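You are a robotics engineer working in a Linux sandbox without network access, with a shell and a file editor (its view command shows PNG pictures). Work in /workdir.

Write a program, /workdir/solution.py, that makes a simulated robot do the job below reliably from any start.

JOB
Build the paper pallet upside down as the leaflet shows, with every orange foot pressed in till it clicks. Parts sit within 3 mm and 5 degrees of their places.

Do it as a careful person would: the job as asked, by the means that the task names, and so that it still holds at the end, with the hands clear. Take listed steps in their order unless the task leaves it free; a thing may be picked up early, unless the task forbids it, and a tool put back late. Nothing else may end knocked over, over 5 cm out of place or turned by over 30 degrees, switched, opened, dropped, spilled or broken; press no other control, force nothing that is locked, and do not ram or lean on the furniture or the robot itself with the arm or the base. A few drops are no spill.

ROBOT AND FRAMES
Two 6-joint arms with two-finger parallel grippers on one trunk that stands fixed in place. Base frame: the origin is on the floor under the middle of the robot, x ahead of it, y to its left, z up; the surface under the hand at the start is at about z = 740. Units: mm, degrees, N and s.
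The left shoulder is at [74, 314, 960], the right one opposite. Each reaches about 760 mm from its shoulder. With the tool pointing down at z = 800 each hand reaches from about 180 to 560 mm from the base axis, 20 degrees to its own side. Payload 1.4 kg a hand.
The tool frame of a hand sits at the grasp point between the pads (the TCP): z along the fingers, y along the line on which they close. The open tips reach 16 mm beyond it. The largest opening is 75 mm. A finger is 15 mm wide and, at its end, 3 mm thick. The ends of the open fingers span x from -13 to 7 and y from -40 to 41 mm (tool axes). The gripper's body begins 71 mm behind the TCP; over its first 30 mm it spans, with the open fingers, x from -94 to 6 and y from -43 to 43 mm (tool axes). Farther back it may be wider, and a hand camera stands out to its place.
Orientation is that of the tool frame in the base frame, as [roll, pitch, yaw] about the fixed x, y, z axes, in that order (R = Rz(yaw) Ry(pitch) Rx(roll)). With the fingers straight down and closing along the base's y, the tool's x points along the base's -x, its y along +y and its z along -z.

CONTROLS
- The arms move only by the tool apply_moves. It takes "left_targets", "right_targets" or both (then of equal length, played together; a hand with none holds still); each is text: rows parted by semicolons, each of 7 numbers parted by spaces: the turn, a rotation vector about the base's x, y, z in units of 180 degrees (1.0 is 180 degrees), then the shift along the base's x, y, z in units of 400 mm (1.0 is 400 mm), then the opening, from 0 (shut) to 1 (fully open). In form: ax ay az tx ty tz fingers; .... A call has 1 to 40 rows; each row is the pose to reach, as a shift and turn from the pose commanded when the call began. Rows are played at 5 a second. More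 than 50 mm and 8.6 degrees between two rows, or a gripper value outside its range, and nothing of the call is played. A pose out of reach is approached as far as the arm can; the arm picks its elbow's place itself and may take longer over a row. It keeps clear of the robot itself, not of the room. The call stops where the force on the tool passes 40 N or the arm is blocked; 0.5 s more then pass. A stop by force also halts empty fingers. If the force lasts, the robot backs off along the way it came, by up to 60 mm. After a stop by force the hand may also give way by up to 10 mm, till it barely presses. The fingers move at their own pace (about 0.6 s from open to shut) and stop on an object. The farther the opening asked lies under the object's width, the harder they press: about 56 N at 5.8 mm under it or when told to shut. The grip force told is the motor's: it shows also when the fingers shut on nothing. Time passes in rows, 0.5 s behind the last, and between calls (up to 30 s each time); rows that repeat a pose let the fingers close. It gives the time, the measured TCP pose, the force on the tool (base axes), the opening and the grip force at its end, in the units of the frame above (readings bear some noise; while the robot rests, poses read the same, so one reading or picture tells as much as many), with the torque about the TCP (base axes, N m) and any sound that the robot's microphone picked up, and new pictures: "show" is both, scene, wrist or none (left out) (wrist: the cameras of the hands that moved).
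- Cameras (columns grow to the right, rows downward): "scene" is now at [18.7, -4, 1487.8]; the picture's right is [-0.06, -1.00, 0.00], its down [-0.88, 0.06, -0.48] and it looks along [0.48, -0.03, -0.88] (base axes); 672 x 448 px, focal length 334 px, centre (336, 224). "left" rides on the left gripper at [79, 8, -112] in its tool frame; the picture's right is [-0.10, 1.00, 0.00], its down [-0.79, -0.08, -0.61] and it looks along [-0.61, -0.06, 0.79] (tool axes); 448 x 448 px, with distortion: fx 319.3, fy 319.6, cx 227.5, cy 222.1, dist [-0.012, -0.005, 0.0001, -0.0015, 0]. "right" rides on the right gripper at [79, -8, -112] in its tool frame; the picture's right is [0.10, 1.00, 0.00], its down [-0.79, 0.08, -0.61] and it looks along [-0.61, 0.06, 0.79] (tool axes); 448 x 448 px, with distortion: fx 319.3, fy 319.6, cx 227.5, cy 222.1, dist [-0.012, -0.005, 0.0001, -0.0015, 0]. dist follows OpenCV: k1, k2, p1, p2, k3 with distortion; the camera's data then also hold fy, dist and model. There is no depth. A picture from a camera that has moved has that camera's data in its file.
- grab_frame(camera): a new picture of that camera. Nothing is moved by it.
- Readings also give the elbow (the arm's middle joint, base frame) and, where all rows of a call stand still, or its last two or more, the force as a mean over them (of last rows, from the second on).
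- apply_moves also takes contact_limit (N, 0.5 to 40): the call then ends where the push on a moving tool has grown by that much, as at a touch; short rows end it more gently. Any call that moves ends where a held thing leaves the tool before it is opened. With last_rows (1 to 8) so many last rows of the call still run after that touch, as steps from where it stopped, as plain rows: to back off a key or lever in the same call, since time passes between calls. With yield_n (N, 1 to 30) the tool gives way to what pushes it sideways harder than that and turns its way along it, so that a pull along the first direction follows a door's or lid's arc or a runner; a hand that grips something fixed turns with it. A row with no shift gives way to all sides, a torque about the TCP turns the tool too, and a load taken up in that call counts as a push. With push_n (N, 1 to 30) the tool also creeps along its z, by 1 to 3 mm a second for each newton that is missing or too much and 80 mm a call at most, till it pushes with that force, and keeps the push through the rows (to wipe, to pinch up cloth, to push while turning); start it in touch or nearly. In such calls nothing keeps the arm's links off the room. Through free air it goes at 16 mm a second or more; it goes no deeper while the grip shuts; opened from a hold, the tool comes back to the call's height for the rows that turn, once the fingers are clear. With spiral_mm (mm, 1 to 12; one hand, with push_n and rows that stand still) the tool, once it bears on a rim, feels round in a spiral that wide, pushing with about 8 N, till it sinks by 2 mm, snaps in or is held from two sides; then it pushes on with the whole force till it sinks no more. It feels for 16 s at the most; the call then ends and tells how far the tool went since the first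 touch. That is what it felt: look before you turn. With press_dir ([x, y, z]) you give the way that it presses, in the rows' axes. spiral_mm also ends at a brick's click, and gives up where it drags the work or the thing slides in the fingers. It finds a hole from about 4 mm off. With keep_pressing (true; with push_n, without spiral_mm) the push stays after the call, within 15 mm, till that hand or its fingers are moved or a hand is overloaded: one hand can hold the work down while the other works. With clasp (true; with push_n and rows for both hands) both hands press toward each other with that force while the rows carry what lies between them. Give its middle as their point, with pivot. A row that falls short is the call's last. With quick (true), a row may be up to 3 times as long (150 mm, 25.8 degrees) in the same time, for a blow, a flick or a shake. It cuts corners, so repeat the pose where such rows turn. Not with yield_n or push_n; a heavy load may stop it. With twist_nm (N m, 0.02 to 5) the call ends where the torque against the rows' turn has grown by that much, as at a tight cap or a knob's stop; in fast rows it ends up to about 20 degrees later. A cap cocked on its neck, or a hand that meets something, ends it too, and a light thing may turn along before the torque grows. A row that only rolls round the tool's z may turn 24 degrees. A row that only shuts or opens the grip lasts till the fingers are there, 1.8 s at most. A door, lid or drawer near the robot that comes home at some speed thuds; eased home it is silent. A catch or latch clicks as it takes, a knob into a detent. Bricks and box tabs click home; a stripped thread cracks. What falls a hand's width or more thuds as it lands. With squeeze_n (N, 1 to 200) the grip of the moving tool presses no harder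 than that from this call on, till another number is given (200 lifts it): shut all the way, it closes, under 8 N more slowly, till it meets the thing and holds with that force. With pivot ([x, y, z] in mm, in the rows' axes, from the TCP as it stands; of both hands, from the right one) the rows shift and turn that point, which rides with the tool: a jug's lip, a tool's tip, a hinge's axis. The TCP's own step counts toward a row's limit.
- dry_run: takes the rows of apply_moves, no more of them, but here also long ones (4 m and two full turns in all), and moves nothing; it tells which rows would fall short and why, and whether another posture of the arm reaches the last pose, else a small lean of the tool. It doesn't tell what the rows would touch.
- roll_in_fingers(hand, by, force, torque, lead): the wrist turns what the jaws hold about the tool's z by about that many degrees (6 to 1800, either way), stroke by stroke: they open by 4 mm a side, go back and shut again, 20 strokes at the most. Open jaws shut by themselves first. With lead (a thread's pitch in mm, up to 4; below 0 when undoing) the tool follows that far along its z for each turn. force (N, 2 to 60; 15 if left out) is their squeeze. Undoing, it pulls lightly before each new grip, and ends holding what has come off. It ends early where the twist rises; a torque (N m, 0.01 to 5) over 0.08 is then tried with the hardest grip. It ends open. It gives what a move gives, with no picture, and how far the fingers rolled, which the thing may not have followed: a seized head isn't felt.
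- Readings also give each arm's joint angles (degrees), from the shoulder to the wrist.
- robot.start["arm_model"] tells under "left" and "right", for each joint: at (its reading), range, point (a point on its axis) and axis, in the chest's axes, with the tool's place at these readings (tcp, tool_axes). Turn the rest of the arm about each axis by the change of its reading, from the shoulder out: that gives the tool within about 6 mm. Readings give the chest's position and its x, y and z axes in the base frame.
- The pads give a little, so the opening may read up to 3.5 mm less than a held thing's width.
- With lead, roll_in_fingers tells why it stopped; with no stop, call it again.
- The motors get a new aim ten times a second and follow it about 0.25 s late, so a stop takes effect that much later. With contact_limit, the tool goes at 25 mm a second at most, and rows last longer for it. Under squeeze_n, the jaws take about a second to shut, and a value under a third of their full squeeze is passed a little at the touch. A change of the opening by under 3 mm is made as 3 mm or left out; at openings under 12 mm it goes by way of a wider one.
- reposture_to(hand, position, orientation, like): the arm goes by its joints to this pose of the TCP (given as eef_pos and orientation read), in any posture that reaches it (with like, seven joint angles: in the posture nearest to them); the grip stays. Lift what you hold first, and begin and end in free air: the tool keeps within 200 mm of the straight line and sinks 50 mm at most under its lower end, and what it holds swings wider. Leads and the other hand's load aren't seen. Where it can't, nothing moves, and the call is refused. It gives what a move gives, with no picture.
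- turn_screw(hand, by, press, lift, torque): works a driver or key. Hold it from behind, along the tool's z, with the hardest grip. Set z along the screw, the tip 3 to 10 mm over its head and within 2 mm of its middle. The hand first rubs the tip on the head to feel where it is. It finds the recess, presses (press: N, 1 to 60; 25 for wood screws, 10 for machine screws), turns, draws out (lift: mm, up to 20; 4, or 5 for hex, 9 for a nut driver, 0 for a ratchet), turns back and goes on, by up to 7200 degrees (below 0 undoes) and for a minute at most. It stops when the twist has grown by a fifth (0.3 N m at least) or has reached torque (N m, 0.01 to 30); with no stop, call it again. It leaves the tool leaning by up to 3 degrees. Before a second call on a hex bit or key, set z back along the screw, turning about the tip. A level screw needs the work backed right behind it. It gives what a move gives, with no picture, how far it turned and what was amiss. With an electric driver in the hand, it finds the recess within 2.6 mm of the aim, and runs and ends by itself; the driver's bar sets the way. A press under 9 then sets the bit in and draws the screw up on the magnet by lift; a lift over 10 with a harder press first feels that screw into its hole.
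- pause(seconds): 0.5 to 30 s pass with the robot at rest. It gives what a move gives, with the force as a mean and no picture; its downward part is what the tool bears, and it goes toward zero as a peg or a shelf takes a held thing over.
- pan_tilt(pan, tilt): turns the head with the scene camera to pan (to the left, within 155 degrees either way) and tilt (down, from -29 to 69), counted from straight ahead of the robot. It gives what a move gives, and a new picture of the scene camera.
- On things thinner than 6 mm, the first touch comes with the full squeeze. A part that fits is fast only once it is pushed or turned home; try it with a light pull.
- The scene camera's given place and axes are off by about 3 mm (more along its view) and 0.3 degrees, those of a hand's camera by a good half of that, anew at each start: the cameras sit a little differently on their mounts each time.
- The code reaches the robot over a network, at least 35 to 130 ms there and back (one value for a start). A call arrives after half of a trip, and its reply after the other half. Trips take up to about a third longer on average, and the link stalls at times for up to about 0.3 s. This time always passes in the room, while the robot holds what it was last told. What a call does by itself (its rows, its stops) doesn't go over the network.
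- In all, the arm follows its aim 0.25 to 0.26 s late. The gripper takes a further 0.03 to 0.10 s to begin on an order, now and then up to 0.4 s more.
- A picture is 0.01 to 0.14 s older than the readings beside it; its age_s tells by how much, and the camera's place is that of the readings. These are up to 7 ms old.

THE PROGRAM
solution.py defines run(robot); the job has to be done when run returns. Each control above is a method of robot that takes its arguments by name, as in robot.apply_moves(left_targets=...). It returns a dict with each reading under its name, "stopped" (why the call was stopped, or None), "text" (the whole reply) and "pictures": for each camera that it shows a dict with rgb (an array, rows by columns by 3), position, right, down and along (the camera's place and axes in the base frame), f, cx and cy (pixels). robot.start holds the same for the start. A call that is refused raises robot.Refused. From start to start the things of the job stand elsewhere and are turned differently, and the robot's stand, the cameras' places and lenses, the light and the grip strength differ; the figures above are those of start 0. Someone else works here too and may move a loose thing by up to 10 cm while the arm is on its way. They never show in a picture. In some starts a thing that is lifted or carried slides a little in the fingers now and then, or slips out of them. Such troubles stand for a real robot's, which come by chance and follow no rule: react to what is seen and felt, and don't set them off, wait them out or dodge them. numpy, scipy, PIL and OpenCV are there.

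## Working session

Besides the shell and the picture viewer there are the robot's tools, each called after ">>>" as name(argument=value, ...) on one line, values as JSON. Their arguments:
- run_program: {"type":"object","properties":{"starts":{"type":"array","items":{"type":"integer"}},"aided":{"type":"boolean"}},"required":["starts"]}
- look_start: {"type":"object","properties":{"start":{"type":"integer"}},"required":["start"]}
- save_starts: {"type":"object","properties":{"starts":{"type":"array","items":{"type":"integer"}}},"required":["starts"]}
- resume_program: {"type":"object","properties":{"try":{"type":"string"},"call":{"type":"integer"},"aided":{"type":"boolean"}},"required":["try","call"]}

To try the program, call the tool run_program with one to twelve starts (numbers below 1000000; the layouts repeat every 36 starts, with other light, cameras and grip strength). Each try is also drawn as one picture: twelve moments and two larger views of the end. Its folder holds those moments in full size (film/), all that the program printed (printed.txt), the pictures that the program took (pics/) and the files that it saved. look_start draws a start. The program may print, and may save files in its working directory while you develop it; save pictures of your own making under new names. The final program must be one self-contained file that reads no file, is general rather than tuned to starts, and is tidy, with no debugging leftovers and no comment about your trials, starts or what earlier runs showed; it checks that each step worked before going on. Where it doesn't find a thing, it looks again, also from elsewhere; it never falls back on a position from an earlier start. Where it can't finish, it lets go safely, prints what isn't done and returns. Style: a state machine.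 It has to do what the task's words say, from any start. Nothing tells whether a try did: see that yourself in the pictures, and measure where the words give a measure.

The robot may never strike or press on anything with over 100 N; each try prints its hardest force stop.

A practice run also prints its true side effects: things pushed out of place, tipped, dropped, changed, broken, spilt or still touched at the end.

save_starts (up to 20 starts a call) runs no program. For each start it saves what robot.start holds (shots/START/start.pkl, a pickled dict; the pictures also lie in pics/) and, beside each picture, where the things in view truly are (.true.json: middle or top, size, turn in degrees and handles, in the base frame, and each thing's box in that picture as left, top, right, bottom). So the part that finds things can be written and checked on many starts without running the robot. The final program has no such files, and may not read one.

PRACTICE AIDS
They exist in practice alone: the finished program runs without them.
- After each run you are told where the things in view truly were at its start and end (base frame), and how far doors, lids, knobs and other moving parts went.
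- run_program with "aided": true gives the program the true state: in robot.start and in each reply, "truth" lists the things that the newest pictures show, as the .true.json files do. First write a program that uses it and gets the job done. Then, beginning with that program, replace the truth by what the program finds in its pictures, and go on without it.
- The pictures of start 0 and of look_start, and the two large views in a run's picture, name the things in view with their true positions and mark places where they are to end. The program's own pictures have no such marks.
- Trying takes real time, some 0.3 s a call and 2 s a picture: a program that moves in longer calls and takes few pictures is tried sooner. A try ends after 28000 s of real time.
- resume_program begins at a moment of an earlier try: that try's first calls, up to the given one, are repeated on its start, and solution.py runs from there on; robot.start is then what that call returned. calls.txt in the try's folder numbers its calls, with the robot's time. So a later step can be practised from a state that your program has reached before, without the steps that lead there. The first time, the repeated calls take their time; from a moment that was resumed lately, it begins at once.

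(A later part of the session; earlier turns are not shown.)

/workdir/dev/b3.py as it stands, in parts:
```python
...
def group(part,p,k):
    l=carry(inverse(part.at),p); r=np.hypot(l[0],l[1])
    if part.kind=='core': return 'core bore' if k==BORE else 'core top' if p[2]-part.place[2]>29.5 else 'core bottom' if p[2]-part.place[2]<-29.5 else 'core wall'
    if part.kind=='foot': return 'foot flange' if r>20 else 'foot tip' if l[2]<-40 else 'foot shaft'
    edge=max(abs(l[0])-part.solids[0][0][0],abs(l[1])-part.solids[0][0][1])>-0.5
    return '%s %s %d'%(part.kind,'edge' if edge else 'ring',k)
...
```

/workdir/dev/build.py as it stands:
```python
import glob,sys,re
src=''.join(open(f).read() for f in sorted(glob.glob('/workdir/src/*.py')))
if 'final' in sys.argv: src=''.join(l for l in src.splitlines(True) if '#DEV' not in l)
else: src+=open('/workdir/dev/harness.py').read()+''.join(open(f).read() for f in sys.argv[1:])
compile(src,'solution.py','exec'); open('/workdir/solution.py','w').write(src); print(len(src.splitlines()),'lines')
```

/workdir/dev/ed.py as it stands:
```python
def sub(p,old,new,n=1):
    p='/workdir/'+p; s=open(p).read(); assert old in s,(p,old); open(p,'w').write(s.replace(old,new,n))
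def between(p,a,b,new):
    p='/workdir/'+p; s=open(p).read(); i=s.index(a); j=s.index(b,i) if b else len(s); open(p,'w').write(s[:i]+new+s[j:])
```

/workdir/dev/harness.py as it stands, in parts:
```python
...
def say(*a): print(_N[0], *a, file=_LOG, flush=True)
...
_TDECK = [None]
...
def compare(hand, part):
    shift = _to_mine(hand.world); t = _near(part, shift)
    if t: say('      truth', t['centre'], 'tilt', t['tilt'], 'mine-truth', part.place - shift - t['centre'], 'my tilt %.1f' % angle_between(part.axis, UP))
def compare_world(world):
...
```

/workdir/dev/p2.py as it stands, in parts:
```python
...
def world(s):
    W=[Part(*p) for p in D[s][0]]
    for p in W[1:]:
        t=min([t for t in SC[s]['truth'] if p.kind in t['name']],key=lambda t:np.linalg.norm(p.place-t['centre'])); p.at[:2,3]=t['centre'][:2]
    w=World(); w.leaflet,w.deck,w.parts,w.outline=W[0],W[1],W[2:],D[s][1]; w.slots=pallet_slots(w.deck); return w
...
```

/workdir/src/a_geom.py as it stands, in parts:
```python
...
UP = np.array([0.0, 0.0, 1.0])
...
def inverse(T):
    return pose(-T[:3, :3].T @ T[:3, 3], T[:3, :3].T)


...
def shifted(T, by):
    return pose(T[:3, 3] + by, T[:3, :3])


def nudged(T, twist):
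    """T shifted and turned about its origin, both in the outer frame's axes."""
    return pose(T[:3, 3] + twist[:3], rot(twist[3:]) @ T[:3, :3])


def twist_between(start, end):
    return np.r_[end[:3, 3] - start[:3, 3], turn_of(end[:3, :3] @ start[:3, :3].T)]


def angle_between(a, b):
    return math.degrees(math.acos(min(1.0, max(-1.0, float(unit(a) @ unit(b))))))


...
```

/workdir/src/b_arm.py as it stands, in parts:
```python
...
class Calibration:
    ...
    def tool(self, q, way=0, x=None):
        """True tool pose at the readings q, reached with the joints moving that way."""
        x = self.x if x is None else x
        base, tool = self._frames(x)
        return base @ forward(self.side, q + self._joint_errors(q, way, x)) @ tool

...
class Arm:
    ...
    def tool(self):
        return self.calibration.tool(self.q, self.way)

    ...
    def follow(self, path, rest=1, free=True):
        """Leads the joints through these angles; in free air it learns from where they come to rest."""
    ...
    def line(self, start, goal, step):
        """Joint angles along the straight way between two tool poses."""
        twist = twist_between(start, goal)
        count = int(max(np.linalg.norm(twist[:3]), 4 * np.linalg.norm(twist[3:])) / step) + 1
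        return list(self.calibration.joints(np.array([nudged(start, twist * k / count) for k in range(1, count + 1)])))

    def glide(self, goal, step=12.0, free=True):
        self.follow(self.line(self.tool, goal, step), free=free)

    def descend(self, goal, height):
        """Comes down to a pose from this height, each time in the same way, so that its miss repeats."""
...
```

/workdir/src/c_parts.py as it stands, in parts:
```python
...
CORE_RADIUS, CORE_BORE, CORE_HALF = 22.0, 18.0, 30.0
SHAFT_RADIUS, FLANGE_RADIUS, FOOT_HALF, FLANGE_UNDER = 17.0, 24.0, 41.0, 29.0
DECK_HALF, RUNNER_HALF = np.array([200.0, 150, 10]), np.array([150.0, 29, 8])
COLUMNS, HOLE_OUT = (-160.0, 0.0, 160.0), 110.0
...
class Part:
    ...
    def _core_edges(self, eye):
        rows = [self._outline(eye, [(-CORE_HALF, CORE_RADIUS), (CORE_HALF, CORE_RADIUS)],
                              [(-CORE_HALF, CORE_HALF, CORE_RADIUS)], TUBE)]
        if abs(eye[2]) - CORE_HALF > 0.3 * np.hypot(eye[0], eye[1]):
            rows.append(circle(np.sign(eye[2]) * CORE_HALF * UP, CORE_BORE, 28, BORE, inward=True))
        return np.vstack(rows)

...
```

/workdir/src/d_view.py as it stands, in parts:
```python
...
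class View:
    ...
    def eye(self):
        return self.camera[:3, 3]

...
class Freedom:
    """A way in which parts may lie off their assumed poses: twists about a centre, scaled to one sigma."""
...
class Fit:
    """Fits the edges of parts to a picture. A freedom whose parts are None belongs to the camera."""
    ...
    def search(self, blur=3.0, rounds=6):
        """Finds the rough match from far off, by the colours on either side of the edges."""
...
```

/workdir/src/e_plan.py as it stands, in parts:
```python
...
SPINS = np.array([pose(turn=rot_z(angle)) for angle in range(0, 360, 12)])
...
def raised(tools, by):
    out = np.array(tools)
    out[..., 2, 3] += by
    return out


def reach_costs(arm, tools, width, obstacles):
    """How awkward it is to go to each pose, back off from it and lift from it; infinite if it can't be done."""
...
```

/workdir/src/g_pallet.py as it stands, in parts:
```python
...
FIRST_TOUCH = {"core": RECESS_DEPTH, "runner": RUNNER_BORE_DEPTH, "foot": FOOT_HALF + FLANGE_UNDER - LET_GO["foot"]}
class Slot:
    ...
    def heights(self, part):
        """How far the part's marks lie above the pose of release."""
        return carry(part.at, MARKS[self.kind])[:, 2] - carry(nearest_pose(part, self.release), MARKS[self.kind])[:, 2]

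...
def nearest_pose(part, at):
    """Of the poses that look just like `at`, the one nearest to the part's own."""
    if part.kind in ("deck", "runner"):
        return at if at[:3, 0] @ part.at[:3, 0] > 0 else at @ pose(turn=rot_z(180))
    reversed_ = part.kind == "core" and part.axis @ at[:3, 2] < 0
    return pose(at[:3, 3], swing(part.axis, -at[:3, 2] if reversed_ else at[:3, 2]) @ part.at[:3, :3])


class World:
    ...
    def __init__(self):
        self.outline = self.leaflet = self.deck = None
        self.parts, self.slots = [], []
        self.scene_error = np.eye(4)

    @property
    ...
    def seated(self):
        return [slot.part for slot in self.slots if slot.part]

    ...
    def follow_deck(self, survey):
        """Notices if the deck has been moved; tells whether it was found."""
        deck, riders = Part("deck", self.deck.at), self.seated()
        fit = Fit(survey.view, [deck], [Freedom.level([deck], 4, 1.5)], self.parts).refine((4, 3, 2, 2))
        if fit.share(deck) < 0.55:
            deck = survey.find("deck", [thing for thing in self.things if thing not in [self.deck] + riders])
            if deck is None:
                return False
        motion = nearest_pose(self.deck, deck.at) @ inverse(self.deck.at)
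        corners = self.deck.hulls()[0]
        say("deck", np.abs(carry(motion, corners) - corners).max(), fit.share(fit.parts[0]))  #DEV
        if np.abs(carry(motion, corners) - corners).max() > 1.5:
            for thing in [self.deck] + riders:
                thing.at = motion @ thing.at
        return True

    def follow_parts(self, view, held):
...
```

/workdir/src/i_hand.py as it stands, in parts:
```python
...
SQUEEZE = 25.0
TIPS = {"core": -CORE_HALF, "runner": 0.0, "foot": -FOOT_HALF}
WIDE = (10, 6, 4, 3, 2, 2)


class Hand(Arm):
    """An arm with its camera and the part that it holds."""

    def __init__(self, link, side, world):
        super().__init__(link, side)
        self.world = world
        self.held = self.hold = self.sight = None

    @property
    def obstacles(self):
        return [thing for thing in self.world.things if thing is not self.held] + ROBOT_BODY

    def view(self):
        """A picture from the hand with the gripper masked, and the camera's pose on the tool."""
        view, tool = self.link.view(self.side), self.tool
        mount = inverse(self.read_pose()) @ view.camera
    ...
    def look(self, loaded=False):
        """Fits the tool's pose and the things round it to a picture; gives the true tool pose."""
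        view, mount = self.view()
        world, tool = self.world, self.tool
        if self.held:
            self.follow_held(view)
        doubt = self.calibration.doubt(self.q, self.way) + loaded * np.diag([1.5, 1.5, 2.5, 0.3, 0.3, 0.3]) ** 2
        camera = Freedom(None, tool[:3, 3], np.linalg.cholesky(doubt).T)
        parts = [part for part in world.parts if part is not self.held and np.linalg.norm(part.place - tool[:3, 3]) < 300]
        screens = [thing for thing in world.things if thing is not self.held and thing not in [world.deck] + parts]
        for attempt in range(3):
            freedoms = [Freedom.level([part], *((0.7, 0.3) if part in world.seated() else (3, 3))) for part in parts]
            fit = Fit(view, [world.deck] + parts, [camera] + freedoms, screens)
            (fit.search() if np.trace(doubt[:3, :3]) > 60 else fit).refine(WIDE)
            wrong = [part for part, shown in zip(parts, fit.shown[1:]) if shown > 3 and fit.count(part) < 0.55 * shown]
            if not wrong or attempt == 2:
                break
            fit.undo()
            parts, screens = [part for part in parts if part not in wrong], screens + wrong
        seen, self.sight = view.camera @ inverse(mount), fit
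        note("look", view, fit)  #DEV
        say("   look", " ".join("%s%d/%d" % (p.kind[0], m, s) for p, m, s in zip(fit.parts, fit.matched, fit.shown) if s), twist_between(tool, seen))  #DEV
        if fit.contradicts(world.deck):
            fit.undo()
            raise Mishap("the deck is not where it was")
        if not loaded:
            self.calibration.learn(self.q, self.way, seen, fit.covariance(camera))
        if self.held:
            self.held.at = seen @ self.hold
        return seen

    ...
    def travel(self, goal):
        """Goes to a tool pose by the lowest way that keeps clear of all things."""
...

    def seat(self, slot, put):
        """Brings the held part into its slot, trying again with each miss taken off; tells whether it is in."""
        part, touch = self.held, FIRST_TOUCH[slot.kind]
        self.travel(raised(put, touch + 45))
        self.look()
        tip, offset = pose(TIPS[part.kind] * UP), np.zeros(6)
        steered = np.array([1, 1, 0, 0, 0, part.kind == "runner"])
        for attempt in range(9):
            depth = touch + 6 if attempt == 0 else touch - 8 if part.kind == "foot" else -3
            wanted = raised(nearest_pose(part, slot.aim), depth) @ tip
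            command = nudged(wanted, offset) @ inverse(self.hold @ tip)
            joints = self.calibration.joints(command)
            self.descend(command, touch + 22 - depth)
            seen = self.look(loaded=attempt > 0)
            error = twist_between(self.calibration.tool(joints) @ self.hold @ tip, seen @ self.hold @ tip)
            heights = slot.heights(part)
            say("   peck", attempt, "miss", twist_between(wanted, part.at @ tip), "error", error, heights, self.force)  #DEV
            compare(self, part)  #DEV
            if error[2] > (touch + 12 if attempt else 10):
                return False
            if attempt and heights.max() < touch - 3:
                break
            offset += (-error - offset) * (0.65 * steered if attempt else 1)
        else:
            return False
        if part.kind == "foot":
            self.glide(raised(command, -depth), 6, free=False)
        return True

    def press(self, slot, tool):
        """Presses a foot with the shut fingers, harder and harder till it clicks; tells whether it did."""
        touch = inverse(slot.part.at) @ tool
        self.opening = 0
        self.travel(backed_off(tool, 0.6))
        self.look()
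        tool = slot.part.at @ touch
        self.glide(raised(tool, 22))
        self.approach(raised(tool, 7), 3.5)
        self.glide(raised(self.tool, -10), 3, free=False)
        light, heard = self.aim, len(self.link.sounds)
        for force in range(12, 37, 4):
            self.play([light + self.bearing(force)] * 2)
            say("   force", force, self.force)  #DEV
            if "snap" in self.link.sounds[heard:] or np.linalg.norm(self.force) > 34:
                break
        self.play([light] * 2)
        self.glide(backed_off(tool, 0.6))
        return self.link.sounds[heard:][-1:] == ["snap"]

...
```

View /workdir/dev/a.png

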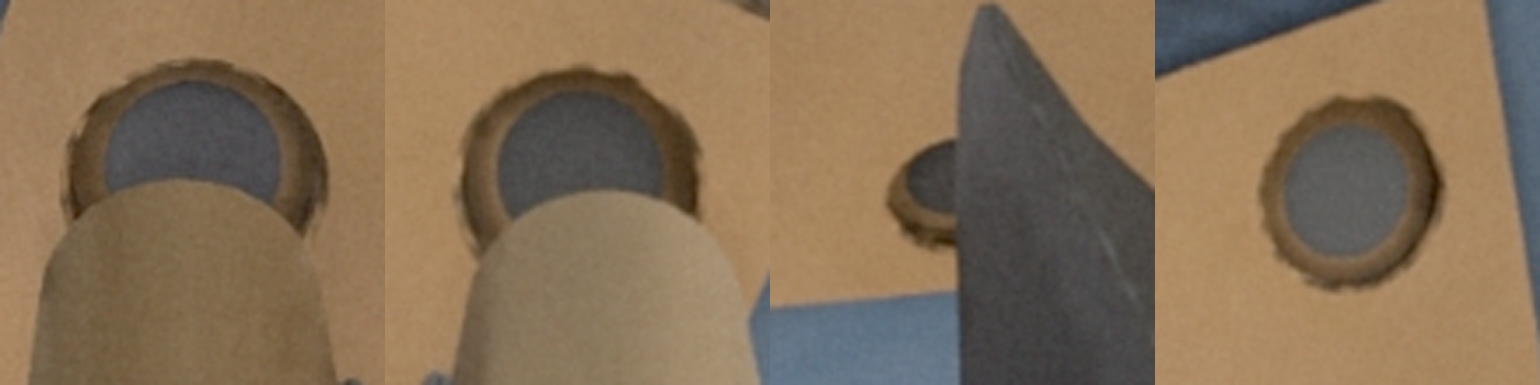

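```bash
cd /workdir && python - <<'EOF'
exec(open('dev/ed.py').read())
sub('src/c_parts.py','np.sign(eye[2]) * CORE_HALF * UP, CORE_BORE','np.sign(eye[2]) * (CORE_HALF - 0.7) * UP, CORE_BORE')
sub('src/i_hand.py','''TIPS = {"core": -CORE_HALF, "runner": 0.0, "foot": -FOOT_HALF}
WIDE = (10, 6, 4, 3, 2, 2)
''','''WIDE = (10, 6, 4, 3, 2, 2)


class Entry:
    """How a kind of part goes in: tipped about its end, so that one edge catches, then slid home and set upright."""

    def __init__(self, end, lean, start, finish, within):
        self.end, self.lean, self.start, self.finish, self.within = pose(end * UP), lean, start, finish, within

    def pose(self, level, way, along, height, lean=1.0):
        """The pose of the part's end: so far along the way, with its lowest edge so high."""
        edge = CORE_RADIUS * math.sin(math.radians(lean * self.lean)) * np.linalg.norm(way)
        return nudged(level @ self.end, np.r_[along * way + (height + edge) * UP, lean * self.lean * np.cross(UP, way)])


ENTRIES = {"core": Entry(-CORE_HALF, 12, -2.5, 1.5, 2.2), "runner": Entry(-RUNNER_HALF[2], 8, 1.2, -1.0, 1.2),
           "foot": Entry(-FOOT_HALF, 0, 0, 0, 1.4)}
''')
between('src/i_hand.py','    def seat(self','    def press(self','''    def way_in(self, slot):
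        """The direction in which the held part can best be tipped over its slot; zero if in none."""
        level, entry = nearest_pose(self.held, slot.aim), ENTRIES[slot.kind]
        ways = [sense * level[:3, 1] for sense in (-1, 1)] if slot.kind == "runner" else SPINS[::2, :3, 0]
        tools = np.array([entry.pose(level, way, 0, 0) for way in ways]) @ inverse(self.hold @ entry.end)
        costs = reach_costs(self, tools, self.width, self.obstacles)
        return ways[costs.argmin()] if entry.lean and np.isfinite(costs.min()) else np.zeros(3)

    def seat(self, slot, put):
        """Brings the held part into its slot, trying again with each miss taken off; tells whether it is in."""
        part, entry, touch = self.held, ENTRIES[slot.kind], FIRST_TOUCH[slot.kind]
        self.travel(raised(put, touch + 45))
        self.look()
        way, offset, misses = self.way_in(slot), np.zeros(6), 0
        say("   way", way, way @ self.tool[:3, :3])  #DEV
        for attempt in range(14):
            level = nearest_pose(part, slot.aim)
            command = nudged(entry.pose(level, way, entry.start, touch + 4), offset) @ inverse(self.hold @ entry.end)
            joints = self.calibration.joints(command)
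            self.descend(command, 16)
            self.look()
            level, grip = nearest_pose(part, slot.aim), inverse(self.hold @ entry.end)
            miss = twist_between(entry.pose(level, way, entry.start, touch + 4), part.at @ entry.end)
            error = twist_between(self.calibration.tool(joints) @ inverse(grip), part.at @ entry.end)
            offset += (-error - offset) * (0.7 if attempt else 1) * [1, 1, 1, 0, 0, slot.kind == "runner"]
            off = np.linalg.norm(miss[:2]) + HOLE_OUT * abs(math.radians(miss[5])) * (slot.kind == "runner")
            say("   hover", attempt, "miss", miss, "error", error, self.force)  #DEV
            compare(self, part)  #DEV
            if error[2] > 10:
                return False
            misses += 1
            if off > entry.within * (0.8 + 0.2 * misses):
                continue
            depth = touch - 12 if slot.kind == "foot" else -3
            steps = [(entry.start, depth, 1), (entry.finish, depth, 1), (0, depth, 0)] if way.any() else [(0, depth, 0)]
            poses = [self.tool] + [entry.pose(level, way, *step) @ grip for step in steps]
            poses[1] = shifted(poses[1], miss[:3] * [1, 1, 0])
            self.follow([q for a, b in zip(poses, poses[1:]) for q in self.line(a, b, 3.5)], free=False)
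            self.world.jolted, misses = True, 0
            self.look(loaded=True)
            say("   peck", attempt, twist_between(nearest_pose(part, slot.aim), part.at), slot.heights(part), self.force)  #DEV
            compare(self, part)  #DEV
            if slot.heights(part).max() < touch - (3.5 if slot.kind == "runner" else 6):
                if slot.kind == "foot":
                    self.glide(raised(poses[-1], -depth), 6, free=False)
                return True
        return False

''')
sub('src/i_hand.py','''        for attempt in range(3):
            freedoms = [Freedom.level([part], *((0.7, 0.3) if part in world.seated() else (3, 3))) for part in parts]
            fit = Fit(view, [world.deck] + parts, [camera] + freedoms, screens)
''','''        deck_before = world.deck.at
        for attempt in range(3):
            riders = [part for part in parts if part in world.seated()]
            freedoms = [Freedom.level([world.deck] + riders, 2, 0.5)] * world.jolted
            freedoms += [Freedom.level([part], *((0.7, 0.3) if part in riders else (3, 3))) for part in parts]
            fit = Fit(view, [world.deck] + parts, [camera] + freedoms, screens)
''')
sub('src/i_hand.py','''        if not loaded:
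            self.calibration.learn''','''        for part in world.seated():
            if part not in riders:
                part.at = world.deck.at @ inverse(deck_before) @ part.at
        if not loaded:
            self.calibration.learn''')
sub('src/g_pallet.py','''        self.scene_error = np.eye(4)
''','''        self.scene_error, self.jolted = np.eye(4), False
''')
sub('src/g_pallet.py','''                thing.at = motion @ thing.at
        return True''','''                thing.at = motion @ thing.at
        self.jolted = False
        return True''')
sub('dev/harness.py',"""'my tilt %.1f' % angle_between(part.axis, UP))""","""'my tilt %.1f' % angle_between(part.axis, UP), 'deck', _TDECK[0]['centre'][:2], _TDECK[0]['yaw'])""")
EOF
python dev/build.py
```

```text
2019 lines
```

>>> run_program(starts=[6,9], aided=true)

```text
start 6: the program ran to its end; ended at 965 s after 530 calls; force stops 0; side effects: none; picture: runs/019_start6/film.png
truly, at the start (base frame, mm): pallet deck middle [395.0, -41.0, 750.0], turned -88.0 degrees; pallet core middle [275.0, 246.0, 770.0], turned -22.0 degrees; pallet core middle [332.0, 405.0, 770.0], turned -172.0 degrees; pallet core middle [342.0, 514.0, 770.0], turned 121.0 degrees; pallet core middle [594.0, 46.0, 770.0], turned 95.0 degrees; pallet core middle [446.0, 451.0, 770.0], turned -96.0 degrees; pallet core middle [542.0, 434.0, 770.0], turned 37.0 degrees; pallet runner middle [413.0, -300.0, 748.0], turned -89.0 degrees; pallet runner middle [450.0, -422.0, 748.0], turned -90.0 degrees; pallet runner middle [384.0, -558.0, 748.0], turned 102.0 degrees; pallet foot middle [369.0, 208.0, 761.0], turned -103.0 degrees; pallet foot middle [508.0, 307.0, 761.0], turned -144.0 degrees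; pallet foot middle [411.0, 313.0, 761.0], turned -89.0 degrees; pallet foot middle [256.0, 364.0, 761.0], turned 21.0 degrees; pallet foot middle [604.0, 260.0, 761.0], turned 134.0 degrees; pallet foot middle [638.0, 387.0, 761.0], turned -58.0 degrees
truly, at the end (base frame, mm): pallet deck middle [395.0, -41.0, 750.0], turned -88.0 degrees; pallet core middle [279.0, 114.0, 780.0], turned 84.0 degrees; pallet core middle [286.0, -46.0, 780.0], turned 109.0 degrees; pallet core middle [499.0, 123.0, 780.0], turned 58.0 degrees; pallet core middle [293.0, -206.0, 780.0], turned 175.0 degrees; pallet runner middle [403.0, -201.0, 812.0], turned -87.0 degrees; pallet runner middle [396.0, -41.0, 812.0], turned -87.0 degrees; pallet runner middle [389.0, 118.0, 812.0], turned 92.0 degrees; pallet foot middle [505.0, -36.0, 791.0], turned -131.0 degrees; pallet foot middle [285.0, -46.0, 791.0], turned 32.0 degrees; pallet foot middle [279.0, 114.0, 791.0], turned 58.0 degrees; pallet foot middle [498.0, 124.0, 791.0], turned 170.0 degrees; pallet foot middle [292.0, -206.0, 791.0], turned 168.0 degrees; pallet foot middle [512.0, -196.0, 791.0], turned -134.0 degrees
Trouble: a core is not where it was
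The pallet is built, and all six feet clicked.
calls 530 robot s 964.6 real s 531 cpu 43

start 9: the program ran to its end; ended at 737 s after 383 calls; force stops 0; side effects: none; picture: runs/019_start9/film.png
truly, at the start (base frame, mm): pallet deck middle [375.0, -30.0, 750.0], turned -90.0 degrees; pallet core middle [273.0, 387.0, 770.0], turned -78.0 degrees; pallet core middle [203.0, 464.0, 770.0], turned -5.0 degrees; pallet core middle [590.0, 475.0, 770.0], turned -36.0 degrees; pallet core middle [210.0, 252.0, 770.0], turned 171.0 degrees; pallet core middle [421.0, 329.0, 770.0], turned -117.0 degrees; pallet core middle [586.0, 216.0, 770.0], turned 74.0 degrees; pallet runner middle [391.0, -289.0, 748.0], turned -86.0 degrees; pallet runner middle [371.0, -388.0, 748.0], turned -91.0 degrees; pallet runner middle [397.0, -535.0, 748.0], turned -120.0 degrees; pallet foot middle [293.0, 520.0, 761.0], turned -2.0 degrees; pallet foot middle [363.0, 439.0, 761.0], turned 118.0 degrees; pallet foot middle [328.0, 285.0, 761.0], turned -6.0 degrees; pallet foot middle [461.0, 223.0, 761.0], turned -123.0 degrees; pallet foot middle [654.0, 364.0, 761.0], turned 11.0 degrees; pallet foot middle [530.0, 364.0, 761.0], turned 65.0 degrees
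truly, at the end (base frame, mm): pallet deck middle [375.0, -30.0, 750.0], turned -90.0 degrees; pallet core middle [485.0, 130.0, 780.0], turned -126.0 degrees; pallet core middle [485.0, -30.0, 780.0], turned -92.0 degrees; pallet core middle [485.0, -190.0, 780.0], turned 86.0 degrees; pallet core middle [266.0, -31.0, 780.0], turned -176.0 degrees; pallet runner middle [376.0, -30.0, 812.0], turned -90.0 degrees; pallet runner middle [375.0, 129.0, 812.0], turned -90.0 degrees; pallet runner middle [376.0, -190.0, 812.0], turned -90.0 degrees; pallet foot middle [266.0, -191.0, 791.0], turned 134.0 degrees; pallet foot middle [363.0, 439.0, 761.0], turned 118.0 degrees; pallet foot middle [328.0, 285.0, 761.0], turned -6.0 degrees; pallet foot middle [461.0, 223.0, 761.0], turned -123.0 degrees; pallet foot middle [493.0, 496.0, 760.0], turned 44.0 degrees; pallet foot middle [265.0, 130.0, 793.0], turned 115.0 degrees
Trouble: the fingers missed a core
Trouble: a foot does not go in
Trouble: a foot does not go in
Trouble: a foot does not go in
Trouble: a foot is not where it was let go
Trouble: a foot is not where it was
Trouble: the fingers missed a foot
Trouble: a foot is not where it was
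Not done: 6 of the foot parts not in place, 6 feet not clicked in
calls 383 robot s 737.4 real s 416 cpu 37
```

```bash
cd /workdir && cat > dev/lg.py <<'EOF'
# compact seat log:  lg.py RUN [from] [to]
import sys,re
L=open(sys.argv[1]+'/log.txt').read().splitlines(); a=int(sys.argv[2]) if len(sys.argv)>2 else 0; b=int(sys.argv[3]) if len(sys.argv)>3 else 1e9
sq=lambda s:re.sub(r'\[ ','[',re.sub(r'\s+',' ',s)).replace('.0,',',').replace('.0]',']').replace('. ',' ').replace(' ]',']')
for i,l in enumerate(L):
    m=re.match(r'(\d+) ',l)
    if not m: print(l); continue
    if not a<=int(m.group(1))<=b: continue
    if re.search('PLAN|TROUBLE|PRESSED|CALL|tight|lost|refound|found in|hover|peck| way |down|again|Error',l):
        l=re.sub(r' error .*','',l); t=L[i+1] if i+1<len(L) and 'truth' in L[i+1] else ''
        t=re.search(r'truth (\[.*?\]) tilt (\d+) mine-truth (\[.*?\])',t)
        print(sq(l+(' | T%s t%s e%s'%t.groups() if t else ''))[:230])
EOF
python dev/lg.py runs/019_start6 | grep -v " way "
```

```text
18 PLAN core left [272.9 250.3 770] -> [276.3 117 780] slot a16 l0 s0 k0 0.1
30 hover 0 miss [2.3 1.8 -1.5 0.7 -0.5 -0] | T[282, 118, 798] t11 e[-0.1 -0.3 -1.5]
32 hover 1 miss [-1.1 -1.2 -0 0.3 -0.1 -0] | T[279, 114, 801] t12 e[-0.3 0.9 -3.1]
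34 peck 1 [1.5 -0.5 -1.5 0.6 -0.2 0] [-1.5 -1.5] [3.7 -0.6 -0.2] | T[278, 113, 780] t0 e[0.7 -0.1 -1.5]
39 PLAN core left [329 409.4 770] -> [283.6 -43 780] slot a16 l-8 s0 k0 0.1
51 hover 0 miss [4.2 1.9 -1.6 0.3 -0.5 0.1] | T[287, -39, 798] t12 e[0.2 -2.4 -1.7]
53 hover 1 miss [0.5 0.3 0.2 0.2 0.1 0] | T[283, -40, 800] t12 e[0.8 -2.9 -1.9]
55 peck 1 [1.8 -0.1 -2.6 -1 -0.2 -0] [-2.6 -2.6] [-1.9 3.8 0.6] | T[286, -45, 780] t1 e[0.9 -1.3 -2.6]
60 PLAN core left [338.2 519.8 770] -> [495.8 127.7 780] slot a16 l-16 s0 k0 0.2
72 hover 0 miss [0.6 3.7 1.1 0.2 0.1 0] | T[493, 129, 800] t12 e[1.4 -0.7 -1]
74 hover 1 miss [-0.3 1 0.1 0.1 0.3 0] | T[492, 126, 799] t12 e[1.6 -0.3 -1]
76 peck 1 [3.2 -1.7 -1.9 -0.2 -0.6 -0] [-1.9 -1.9] [-4.9 1.3 -0.2] | T[497, 124, 780] t1 e[2.9 -1.3 -1.9]
81 PLAN core left [443.5 455.8 770] -> [291.7 -202.6 780] slot a16 l-24 s0 k0 0.4
93 hover 0 miss [4.7 2.5 0.4 -0.6 -0.2 -0] | T[294, -197, 799] t13 e[1.7 -3.1 -0.8]
95 hover 1 miss [0.8 0.2 1.4 -0.1 0.4 -0] | T[291, -201, 800] t12 e[1.1 -1.7 -0.7]
97 peck 1 [1.4 -3.1 -1.2 -0.3 -0.5 -0] [-1.2 -1.2] [-4.3 7.3 1.1] | T[292, -206, 780] t1 e[2.4 -3.3 -1.2]
102 PLAN core left [541.2 439.7 770] -> [504.1 -32.6 780] slot a16 l-24 s0 k0 0.5
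114 hover 0 miss [5.6 5.1 1.4 0.2 -0 0] | T[506, -27, 800] t13 e[1.4 -1.6 -0.6]
116 hover 1 miss [-1.7 -1.6 -1 0.1 0.3 -0] | T[499, -34, 798] t13 e[1.3 -1.2 -1]
118 peck 1 [1.6 -1.9 -0.6 -0.2 -1 -0] [-0.6 -0.6] [-6.4 4.2 0] | T[505, -36, 781] t2 e[1.5 -1.6 -1.6]
123 PLAN core right [593.2 50 770] -> [511.6 -192.2 780] slot a16 l-48 s0 k0 1.1
125 refound 0.0 None
125 TROUBLE a core is not where it was
128 PLAN core right [597.6 -49.2 770] -> [511.6 -192.2 780] slot a16 l-32 s0 k0 0.6
135 again [-0.2 1.9 1.5]
142 hover 0 miss [-0.4 -2.8 -0.9 -0.5 0.4 0.1] | T[514, -200, 799] t13 e[2 1.9 -2.1]
144 hover 1 miss [-0.7 0.6 -0.4 -0.6 1.8 0.1] | T[514, -196, 799] t12 e[2.4 1.3 -1.6]
146 peck 1 [2.5 -0.2 -1 1 -0.8 -0] [-1 -1.] [3.7 0.8 -0.3] | T[510, -197, 781] t2 e[5.2 1.4 -2]
151 PLAN runner right [414.3 -296.3 748] -> [402 -197.4 812] slot a0 l-18 s0 k0 1.0
158 again [1.8 0.7 0.4]
165 hover 0 miss [1.3 -4.7 -0.5 -0.7 0.1 -0.7] | T[400, -210, 825] t7 e[4.5 1.7 -0.5]
167 hover 1 miss [-0.7 1.3 0.8 -0.2 0 0.2] | T[399, -203, 827] t8 e[3.6 0.6 -1.2]
169 hover 2 miss [-0.5 0.4 0.2 -0.1 -0.2 0] | T[399, -204, 826] t8 e[3.7 0.7 -0.8]
171 peck 2 [2.3 -0.8 2.2 0 1.5 -0.2] [5 -0.6] [-4 -0.7 2.3] | T[403, -202, 815] t2 e[2.5 -0.2 -0.8]
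173 hover 3 miss [1.1 -2.2 -0 -0.9 0.1 -0.1] | T[402, -206, 826] t7 e[2.8 0.3 -1]
175 hover 4 miss [-1.4 0.5 0.5 -0.2 0.1 0.2] | T[400, -203, 826] t8 e[2.3 -0.2 -0.5]
177 hover 5 miss [-0.8 -0.7 0.4 -0.3 0.1 -0.1] | T[400, -204, 826] t8 e[3.3 -0.3 -0.7]
179 peck 5 [-0.6 -0.9 -0.6 0.5 -0.1 0] [-0.8 -0.4] [-3.2 -1 1.8] | T[401, -201, 812] t1 e[2.2 -1.3 -0.6]
184 PLAN runner right [451.3 -417.5 748] -> [394.9 -36.9 812] slot a0 l-18 s0 k0 1.1
196 hover 0 miss [4.5 -2.3 1.1 -0.7 -0.3 -0.9] | T[399, -46, 827] t7 e[1.9 0.7 -0.9]
198 hover 1 miss [-2.1 0.1 -0.5 -0.2 0.1 0.1] | T[392, -43, 826] t8 e[2.4 0.1 -1.5]
200 hover 2 miss [0.1 -0.7 -0.2 -0.4 0 0] | T[395, -44, 826] t8 e[1.5 0.3 -1.2]
202 peck 2 [2 -1.7 -1.3 0.5 -0.2 0] [-1.8 -0.8] [-4 -4 1.5] | T[396, -42, 812] t1 e[2.3 -0.5 -1.3]
207 PLAN runner right [385.5 -554 748] -> [386 122.2 812] slot a0 l-27 s0 k0 1.3
219 hover 0 miss [2.5 0.8 2.6 -0 -0.1 -0.5] | T[389, 117, 828] t8 e[1.2 0.9 -0.4]
221 hover 1 miss [0.9 -0.2 -1.5 -0 -0 -0] | T[386, 116, 824] t8 e[2.6 0.9 -0.5]
223 peck 1 [1.5 0.1 0.6 0.8 -0 0.1] [0.5 0.7] [-3.8 -6.6 0.7] | T[387, 119, 812] t0 e[2.2 0.5 0.6]
228 PLAN foot left [253.3 367.8 761] -> [496.9 127.2 829] slot a35 l-48 s0 k0 1.3
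240 hover 0 miss [3.3 3.2 -1.9 0 0.4 -0] | T[499, 127, 863] t2 e[0.8 1.2 0.1]
242 hover 1 miss [2.5 0.8 -0.3 -0.3 0.3 -0] | T[497, 125, 864] t2 e[1.8 1 0.7]
244 hover 2 miss [0.2 -0.6 0.5 -0.1 -0.1 0] | T[494, 124, 865] t1 e[2.1 0.5 0.5]
246 peck 2 [2.2 -0.8 19.3 0 -0.5 -0] [19.3] [0.4 0 1.6] | T[496, 123, 848] t1 e[2.2 1.2 0.3]
252 PLAN foot left [506.9 312.4 761] -> [284.2 -42.8 829] slot a35 l-42 s0 k0 2.1
259 again [-1.6 2 -0.3]
266 hover 0 miss [0.5 0.1 -2.6 0.4 0.3 -0] | T[288, -44, 863] t1 e[-1.1 -2.8 -0.6]
268 peck 0 [-0.4 -2.9 18.3 -0.2 0 -0] [18.3] [-0.3 0.2 1.6] | T[287, -43, 848] t0 e[-1.2 -5.5 -0.7]
274 PLAN foot left [408.3 317 761] -> [300.3 38.6 801] a35 l36 s0 k0 3.2
281 again [1.2 -1.6 -1.1]
284 == set_down
288 down [-1.6 -1.5 1.5 -0.5 0.1 -0.2] 1.3
292 PLAN foot left [298.7 37.1 801] -> [276.5 117.6 829] slot a35 l-12 s0 k0 0.2
299 again [0.4 -0 -0.2]
306 hover 0 miss [2.8 0.6 -0.3 0.4 -0.3 -0] | T[279, 118, 865] t0 e[-0.3 -1.4 -0.3]
308 hover 1 miss [-1.4 0.9 0.2 0.4 0.8 -0] | T[277, 118, 864] t0 e[-1.5 -0.5 1.2]
310 peck 1 [3.2 -6.1 20 1.7 0.5 -0] [20.] [1.5 -0.1 1.4] | T[277, 122, 849] t9 e[1.2 -5.5 0]
316 PLAN foot left [602.6 265 761] -> [440 450 761.] a35 l72 s6 k0 1.0
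323 again [2.2 -1.9 1]
326 == set_down
330 down [0.3 1.9 -2.4 -0 -0 -0] -2.4
334 PLAN foot left [440.2 450.5 760.9] -> [389.7 43 801] a35 l36 s0 k0 2.9
341 again [0.6 0.5 1.1]
344 == set_down
348 down [0.3 1.8 1 0.1 -0.6 0.3] 0.9
352 PLAN foot right [393.5 41.8 801] -> [292.4 -202.4 829] slot a35 l-18 s0 k0 0.3
364 hover 0 miss [1 -1.6 -0.5 -0.5 0.4 0] | T[292, -209, 865] t1 e[2.2 -0.1 -0.5]
366 hover 1 miss [0.4 0.2 -0.1 -0 -0.2 0] | T[291, -207, 866] t0 e[2.1 -0.6 -1.1]
368 peck 1 [2.1 1.2 20.1 0.3 -0.7 -0] [20.] [0.1 0.3 1.7] | T[292, -207, 851] t0 e[2.6 0 -1.9]
374 PLAN foot left [366.6 211.7 761] -> [440 450 761.] a-20 l-96 s6 k0 1.2
382 == set_down
386 down [0.7 1.5 -4.4 0.4 0.2 -0.1] -4.1
390 PLAN foot left [444.9 453.2 761.2] -> [503.8 -31.3 829] slot a35 l-48 s0 k0 1.3
402 hover 0 miss [1.5 2.8 -0.8 -0.1 0.2 -0] | T[506, -31, 864] t1 e[1.3 -2 0.2]
404 hover 1 miss [-0.3 -1.8 0.4 0.3 0.4 0] | T[504, -36, 865] t1 e[1.6 -1 0.4]
406 hover 2 miss [2.1 0.6 -1.1 0.2 0.1 0] | T[506, -33, 864] t1 e[1.6 -2.1 -0.1]
408 hover 3 miss [0.9 -1 0.7 0.2 -0.1 0] | T[504, -35, 866] t1 e[2.6 -1.1 -0.3]
410 peck 3 [1.1 -2.4 22.1 0.1 -0.2 -0] [22.1] [0.8 -0.3 1.3] | T[504, -35, 851] t1 e[2.9 -1.8 0.1]
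416 PLAN foot left [636.5 392.2 761] -> [440 300 761.] a8 l84 s11 k0 1.9
423 again [-1.3 -0.6 -0.4]
426 == set_down
430 down [-0.1 1.5 -0.2 0 -0.1 0] -0.2
434 PLAN foot left [441.2 304.3 761.1] -> [389.9 42.7 801] a35 l36 s0 k0 3.0
442 == set_down
446 down [1.1 0.4 1.5 -0.2 -0.5 -0.1] 1.3
450 PLAN foot right [394.4 42.8 801] -> [511.4 -191.7 829] slot a35 l-18 s0 k0 0.4
457 again [-1.2 -2.5 -1.1]
464 hover 0 miss [-1.4 2.4 -2.1 -0.1 0.9 -0] | T[510, -193, 863] t1 e[1.4 0.3 -0.1]
466 hover 1 miss [2.4 -1.3 2.3 -0.2 0.1 -0] | T[513, -197, 868] t0 e[1.6 1.4 -0.7]
468 hover 2 miss [-0 0.3 -0.3 -0 0.3 0] | T[511, -195, 865] t0 e[1.3 0.4 -0.3]
470 peck 2 [0.3 0.5 18.9 0.2 -0.3 0] [18.9] [-0.2 0.4 1.5] | T[511, -195, 847] t0 e[1.3 0.8 0.9]
483 CALL apply_moves {} {'heard': 'snap'}
485 PRESSED [495 128.5 791] True ['snap']
491 CALL apply_moves {} {'heard': 'snap'}
493 PRESSED [275.2 117.4 791] True ['snap', 'snap']
500 CALL apply_moves {} {'heard': 'snap'}
502 PRESSED [503.1 -31.3 791] True ['snap', 'snap', 'snap']
509 CALL apply_moves {} {'heard': 'snap'}
511 PRESSED [283.3 -42.4 791] True ['snap', 'snap', 'snap', 'snap']
518 CALL apply_moves {} {'heard': 'snap'}
520 PRESSED [511.2 -191.1 791] True ['snap', 'snap', 'snap', 'snap', 'snap']
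526 CALL apply_moves {} {'heard': 'snap'}
528 PRESSED [291.4 -202.2 791] True ['snap', 'snap', 'snap', 'snap', 'snap', 'snap']
```

```bash
cd /workdir && python dev/lg.py runs/019_start9 150 | grep -v " way "
```

```text
151 PLAN runner right [394.1 -532.2 748] -> [372 -186.7 812] slot a0 l-18 s0 k0 1.0
163 hover 0 miss [1.1 -1.3 -0.6 -0 -0.1 -0.3] | T[375, -189, 826] t8 e[1.8 -1 -1.6]
165 hover 1 miss [0.1 -0.8 -1.1 -0.2 0.1 0] | T[374, -188, 825] t8 e[1.8 -1.4 -1.1]
167 peck 1 [0.3 -0.4 -1.4 0.1 -0.2 -0.2] [-0.9 -1.8] [3.7 2.8 1.3] | T[376, -190, 812] t0 e[0.2 -1.4 -1.4]
172 PLAN runner right [387.3 -285.2 748] -> [371.2 -27.8 812] slot a0 l-18 s0 k0 1.1
184 hover 0 miss [4.8 -2.4 0.6 -0.4 -0.3 -0.9] | T[378, -35, 827] t8 e[2.8 0.3 -1.4]
186 hover 1 miss [-0.2 -1.2 -0.9 -0.4 0.1 -0.1] | T[373, -34, 825] t8 e[2.9 0.6 -0.9]
188 peck 1 [2.5 -2 -1.4 0.5 -0.2 -0.1] [-1.7 -1.1] [-2.5 -3.7 2.4] | T[376, -31, 812] t1 e[2.6 -1 -1.4]
193 PLAN runner right [366.9 -385.7 748] -> [371.2 132.2 812] slot a0 l-27 s0 k0 1.3
205 hover 0 miss [1.1 -2.7 0.8 -0.8 0.2 -0.2] | T[374, 124, 826] t7 e[2.4 1.1 -0.2]
207 hover 1 miss [1.2 -0.8 -1.1 -0.4 0.3 -0.2] | T[374, 126, 824] t8 e[2.5 0.9 -0.2]
209 hover 2 miss [1.4 -0.6 1.1 -0.4 0.2 0] | T[374, 126, 827] t8 e[2.7 1.1 -0.9]
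211 peck 2 [3.3 -1 -0.2 0.7 0.2 -0.2] [-0.6 0.2] [-2.3 -5.9 0.6] | T[375, 129, 812] t1 e[3.7 -0 -0.2]
216 PLAN foot left [288.1 523.5 761] -> [261.4 -188 829] slot a35 l-48 s0 k0 1.8
223 again [1.7 5.2 1.2]
230 hover 0 miss [1.2 -0.7 0.7 0.1 0.3 -0] | T[267, -188, 866] t1 e[-1.2 -2.2 -0.3]
232 peck 0 [2 -3.2 20.3 -1.9 0 0] [20.3] [0.5 0 1.7] | T[267, -189, 850] t0 e[-0.5 -3.8 -0.7]
238 lost foot [260.2 -184.5 791] True [36.] [5.]
238 PLAN foot left [649.3 367.3 761] -> [261.4 -188.8 829] slot a35 l-48 s0 k0 2.8
245 again [3.5 2 1.2]
252 hover 0 miss [3.8 -2.1 6.1 -0 -0.3 -0] | T[269, -190, 874] t1 e[-1.2 -2.4 -2.9]
254 hover 1 miss [1.5 -1.2 6.4 4 -0.2 -0] | T[267, -189, 874] t0 e[-1.3 -4.8 -2.7]
254 TROUBLE a foot does not go in
261 down [0.7 0 0.1 0.9 0.4 -0] 0.6
265 PLAN foot left [484.8 491.7 760.9] -> [261.4 -188.8 829] slot a35 l-48 s0 k0 2.4
277 hover 0 miss [4 -4.1 7.5 2.8 -0.1 -0] | T[270, -192, 874] t1 e[-1.9 -4 -1.5]
279 hover 1 miss [5.4 -5 8.8 -2.9 -1.3 -0] | T[270, -188, 875] t6 e[-1.5 -4.7 -1.3]
279 TROUBLE a foot does not go in
286 down [1.3 2.7 3.9 1.5 1 0.4] 2.8
288 down [3 0.5 0.1 0.7 -0.5 -0.1] -0.0
292 PLAN foot left [482.8 491.7 761.2] -> [261.4 -188.8 829] slot a35 l-48 s0 k0 3.4
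299 again [0.3 0.4 0.7]
306 hover 0 miss [2 -1.4 6 0.5 -0.3 0] | T[268, -188, 874] t0 e[-2.4 -3.8 -3]
308 hover 1 miss [1.6 -3.8 6.1 -1.5 -0.5 0] | T[267, -189, 874] t1 e[-1.9 -3.4 -2.9]
308 TROUBLE a foot does not go in
315 down [1.2 0.1 0.4 0.5 0 0.1] 0.1
319 PLAN foot left [526.2 366.5 761] -> [281.3 51.2 801] a35 l36 s0 k0 2.8
326 again [-0.8 1 -1.2]
329 == set_down
333 down [1.6 -0.5 11.6 -0.9 -0.8 -0.1] 11.2
335 down [1.6 -0.9 11.5 -1.1 -0.8 0] 11.1
339 PLAN foot left [277 39 801.] -> [261.3 131.2 829] slot a35 l-6 s0 k0 0.2
341 refound 0.0 None
346 again [-1.3 0.2 -0.1]
353 hover 0 miss [0.9 1.6 1.7 0.9 0.6 -0] | T[266, 130, 867] t1 e[0 -0.4 -0.4]
355 hover 1 miss [0.1 0.4 -1.2 0.2 -0.3 0] | T[264, 130, 864] t0 e[0.6 -1 -0.3]
357 peck 1 [1.7 -1.6 18.9 -1.6 -1.4 -0] [18.9] [-1 -0.2 1.2] | T[265, 129, 849] t1 e[1.3 -1.9 -1.1]
361 TROUBLE a foot is not where it was let go
363 found in slot foot [261.1 131.4 791]
363 PLAN foot left [261.1 131.4 791] -> [260.8 131.2 829] slot a35 l-12 s0 k0 1.9
365 refound 0.0 None
365 TROUBLE a foot is not where it was
368 found in slot foot [261.2 131.4 791]
368 PLAN foot left [261.2 131.4 791] -> [260.8 131.2 829] slot a35 l-12 s0 k0 1.9
370 refound 0.0 None
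376 TROUBLE the fingers missed a foot
379 PLAN foot left [261.7 130.3 791.1] -> [260.8 131.2 829] slot a35 l-6 s0 k0 2.5
381 refound 0.0 None
381 TROUBLE a foot is not where it was
```

```bash
cd /workdir && python dev/ov.py runs/019_start9 184,228,230,232,236,361 1.0 && awk '$1>=232 && $1<=238 || $1>=357 && $1<=363 || $1>=329 && $1<=341' runs/019_start9/log.txt | cut -c1-200
```

```text
232       fit 0.88 [43.] [ 0.4 -2.2 -0.6 -1.8 -0.2 -0.2]
232    look r44/49 [-0.1  0.1  0.4 -0.   0.1  0. ]
232    peck 0 [ 2.  -3.2 20.3 -1.9  0.   0. ] [20.3] [0.5 0.  1.7]
232       truth [267.0, -189.0, 850.0] tilt 0 mine-truth [-0.5 -3.8 -0.7] my tilt 1.9 deck [375.0, -30.0] -90.0
235 == check
236    look f20/30 r39/39 [ 0.4  0.1  1.1 -0.1  0.   0.1]
236       fit 0.64 [25.] [-0.1  0.1 -0.1  0.   0.   0. ]
236       fit 0.63 [30.] [-0.8 -0.3 -0.4  4.4  2.4  0. ]
236       fit 0.62 [24.] [-0.3 -2.9 -2.  -1.8  0.7  0. ]
236       truth [266.0, -190.0, 791.0] tilt 0 mine-truth [-1.9  4.1 -0.1] my tilt 0.0 deck [375.0, -30.0] -90.0
236 == survey
238 deck 2.3264681052649223 0.9841269841269841
238 lost foot [ 260.2 -184.5  791. ] True [36.] [5.]
238    world [375.0, -30.0, 750.0] -90.0 [-3.6  1.3] missing [0, 0, 1] bad [('core', [262.0, -190.0, 780.0], ([266.0, -30.0, 780.0], 0))]
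238 == plan
238 PLAN foot left [649.3 367.3 761. ] -> [ 261.4 -188.8  829. ] slot a35 l-48 s0 k0 2.8
238 == take
329       fit 0.87 [23.] [ 0.6 -2.7 -1.2 -0.  -0.3  0.1]
329    look f13/13 [-0.   0.1  0.   0.  -0.   0. ]
329 == set_down
331       fit 0.65 [23.] [-1.6 -0.6  1.6 -0.   0.  -0. ]
331       fit 0.77 [30.] [ 1.4  3.2  3.6  6.  -4.6 -0.2]
331    look d13/14 r93/95 r14/17 [ 0.2 -0.  -0.6  0.1 -0.1 -0. ]
333       fit 0.93 [30.] [ 0.5 -0.   0.2 -0.1 -0.   0. ]
333    look d11/17 r77/79 r12/12 [-0.2  0.3  1.5  0.3 -0.1 -0.1]
333    down [ 1.6 -0.5 11.6 -0.9 -0.8 -0.1] 11.2
335       fit 0.9 [30.] [-0.2 -0.1  0.2 -0.1 -0.  -0. ]
335    look d11/17 r77/80 r12/12 [ 0.1  0.4  1.4  0.1 -0.1 -0. ]
335    down [ 1.6 -0.9 11.5 -1.1 -0.8  0. ] 11.1
337 == survey
339 deck 0.5171915237481528 1.0
339    world [375.0, -30.0, 750.0] -90.0 [-3.6  1.3] missing [0, 0, 1] bad [('core', [262.0, -190.0, 780.0], ([266.0, -31.0, 780.0], 0))]
339 == plan
339 PLAN foot left [277.  39. 801.] -> [261.3 131.2 829. ] slot a35 l-6 s0 k0 0.2
339 == take
341    look d28/28 r43/75 r92/93 c2/2 [-0.1  0.5 -0.7  0.2  0.1 -0.3]
341    refound 0.0 None
341       fit 0.45 [51.] [ 0.  -1.8  0.3  0.   0.   0. ]
341       fit 0.86 [43.] [-0.2  0.2  8.6 -5.8 -0.8 -0. ]
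341    found [-0.2  0.2  8.6 -5.8 -0.8 -0. ] gap 8.4
357       fit 0.97 [36.] [ 1.2 -1.1 -0.6 -1.2 -1.2 -0. ]
357    look d78/82 f11/11 f30/32 r93/94 r78/84 c4/4 c0/0 c2/2 [ 0.2  0.  -1.   0.   0.  -0. ]
357    peck 1 [ 1.7 -1.6 18.9 -1.6 -1.4 -0. ] [18.9] [-1.  -0.2  1.2]
357       truth [265.0, 129.0, 849.0] tilt 1 mine-truth [ 1.3 -1.9 -1.1] my tilt 2.1 deck [375.0, -30.0] -90.0
360 == check
361    look d73/77 f53/56 r142/143 r91/93 c0/1 [-0.2 -0.1 -0.3  0.   0.1 -0. ]
361       fit 0.31 [36.] [-0.9  1.4 -0.   0.   0.   0. ]
361       fit 0.34 [38.] [-0.7 -0.4  0.8 -3.7 -0.7  0. ]
361       fit 0.48 [23.] [-3.1  3.3 -6.6  0.6  1.   0. ]
361 TROUBLE a foot is not where it was let go
361 == recover
361 == survey
363 deck 0.42894911837402105 1.0
363 found in slot foot [261.1 131.4 791. ]
363    world [375.0, -30.0, 750.0] -90.0 [-4.   1.3] missing [0, 0, 1] bad []
363 == plan
363 PLAN foot left [261.1 131.4 791. ] -> [260.8 131.2 829. ] slot a35 l-12 s0 k0 1.9
363 == take
```

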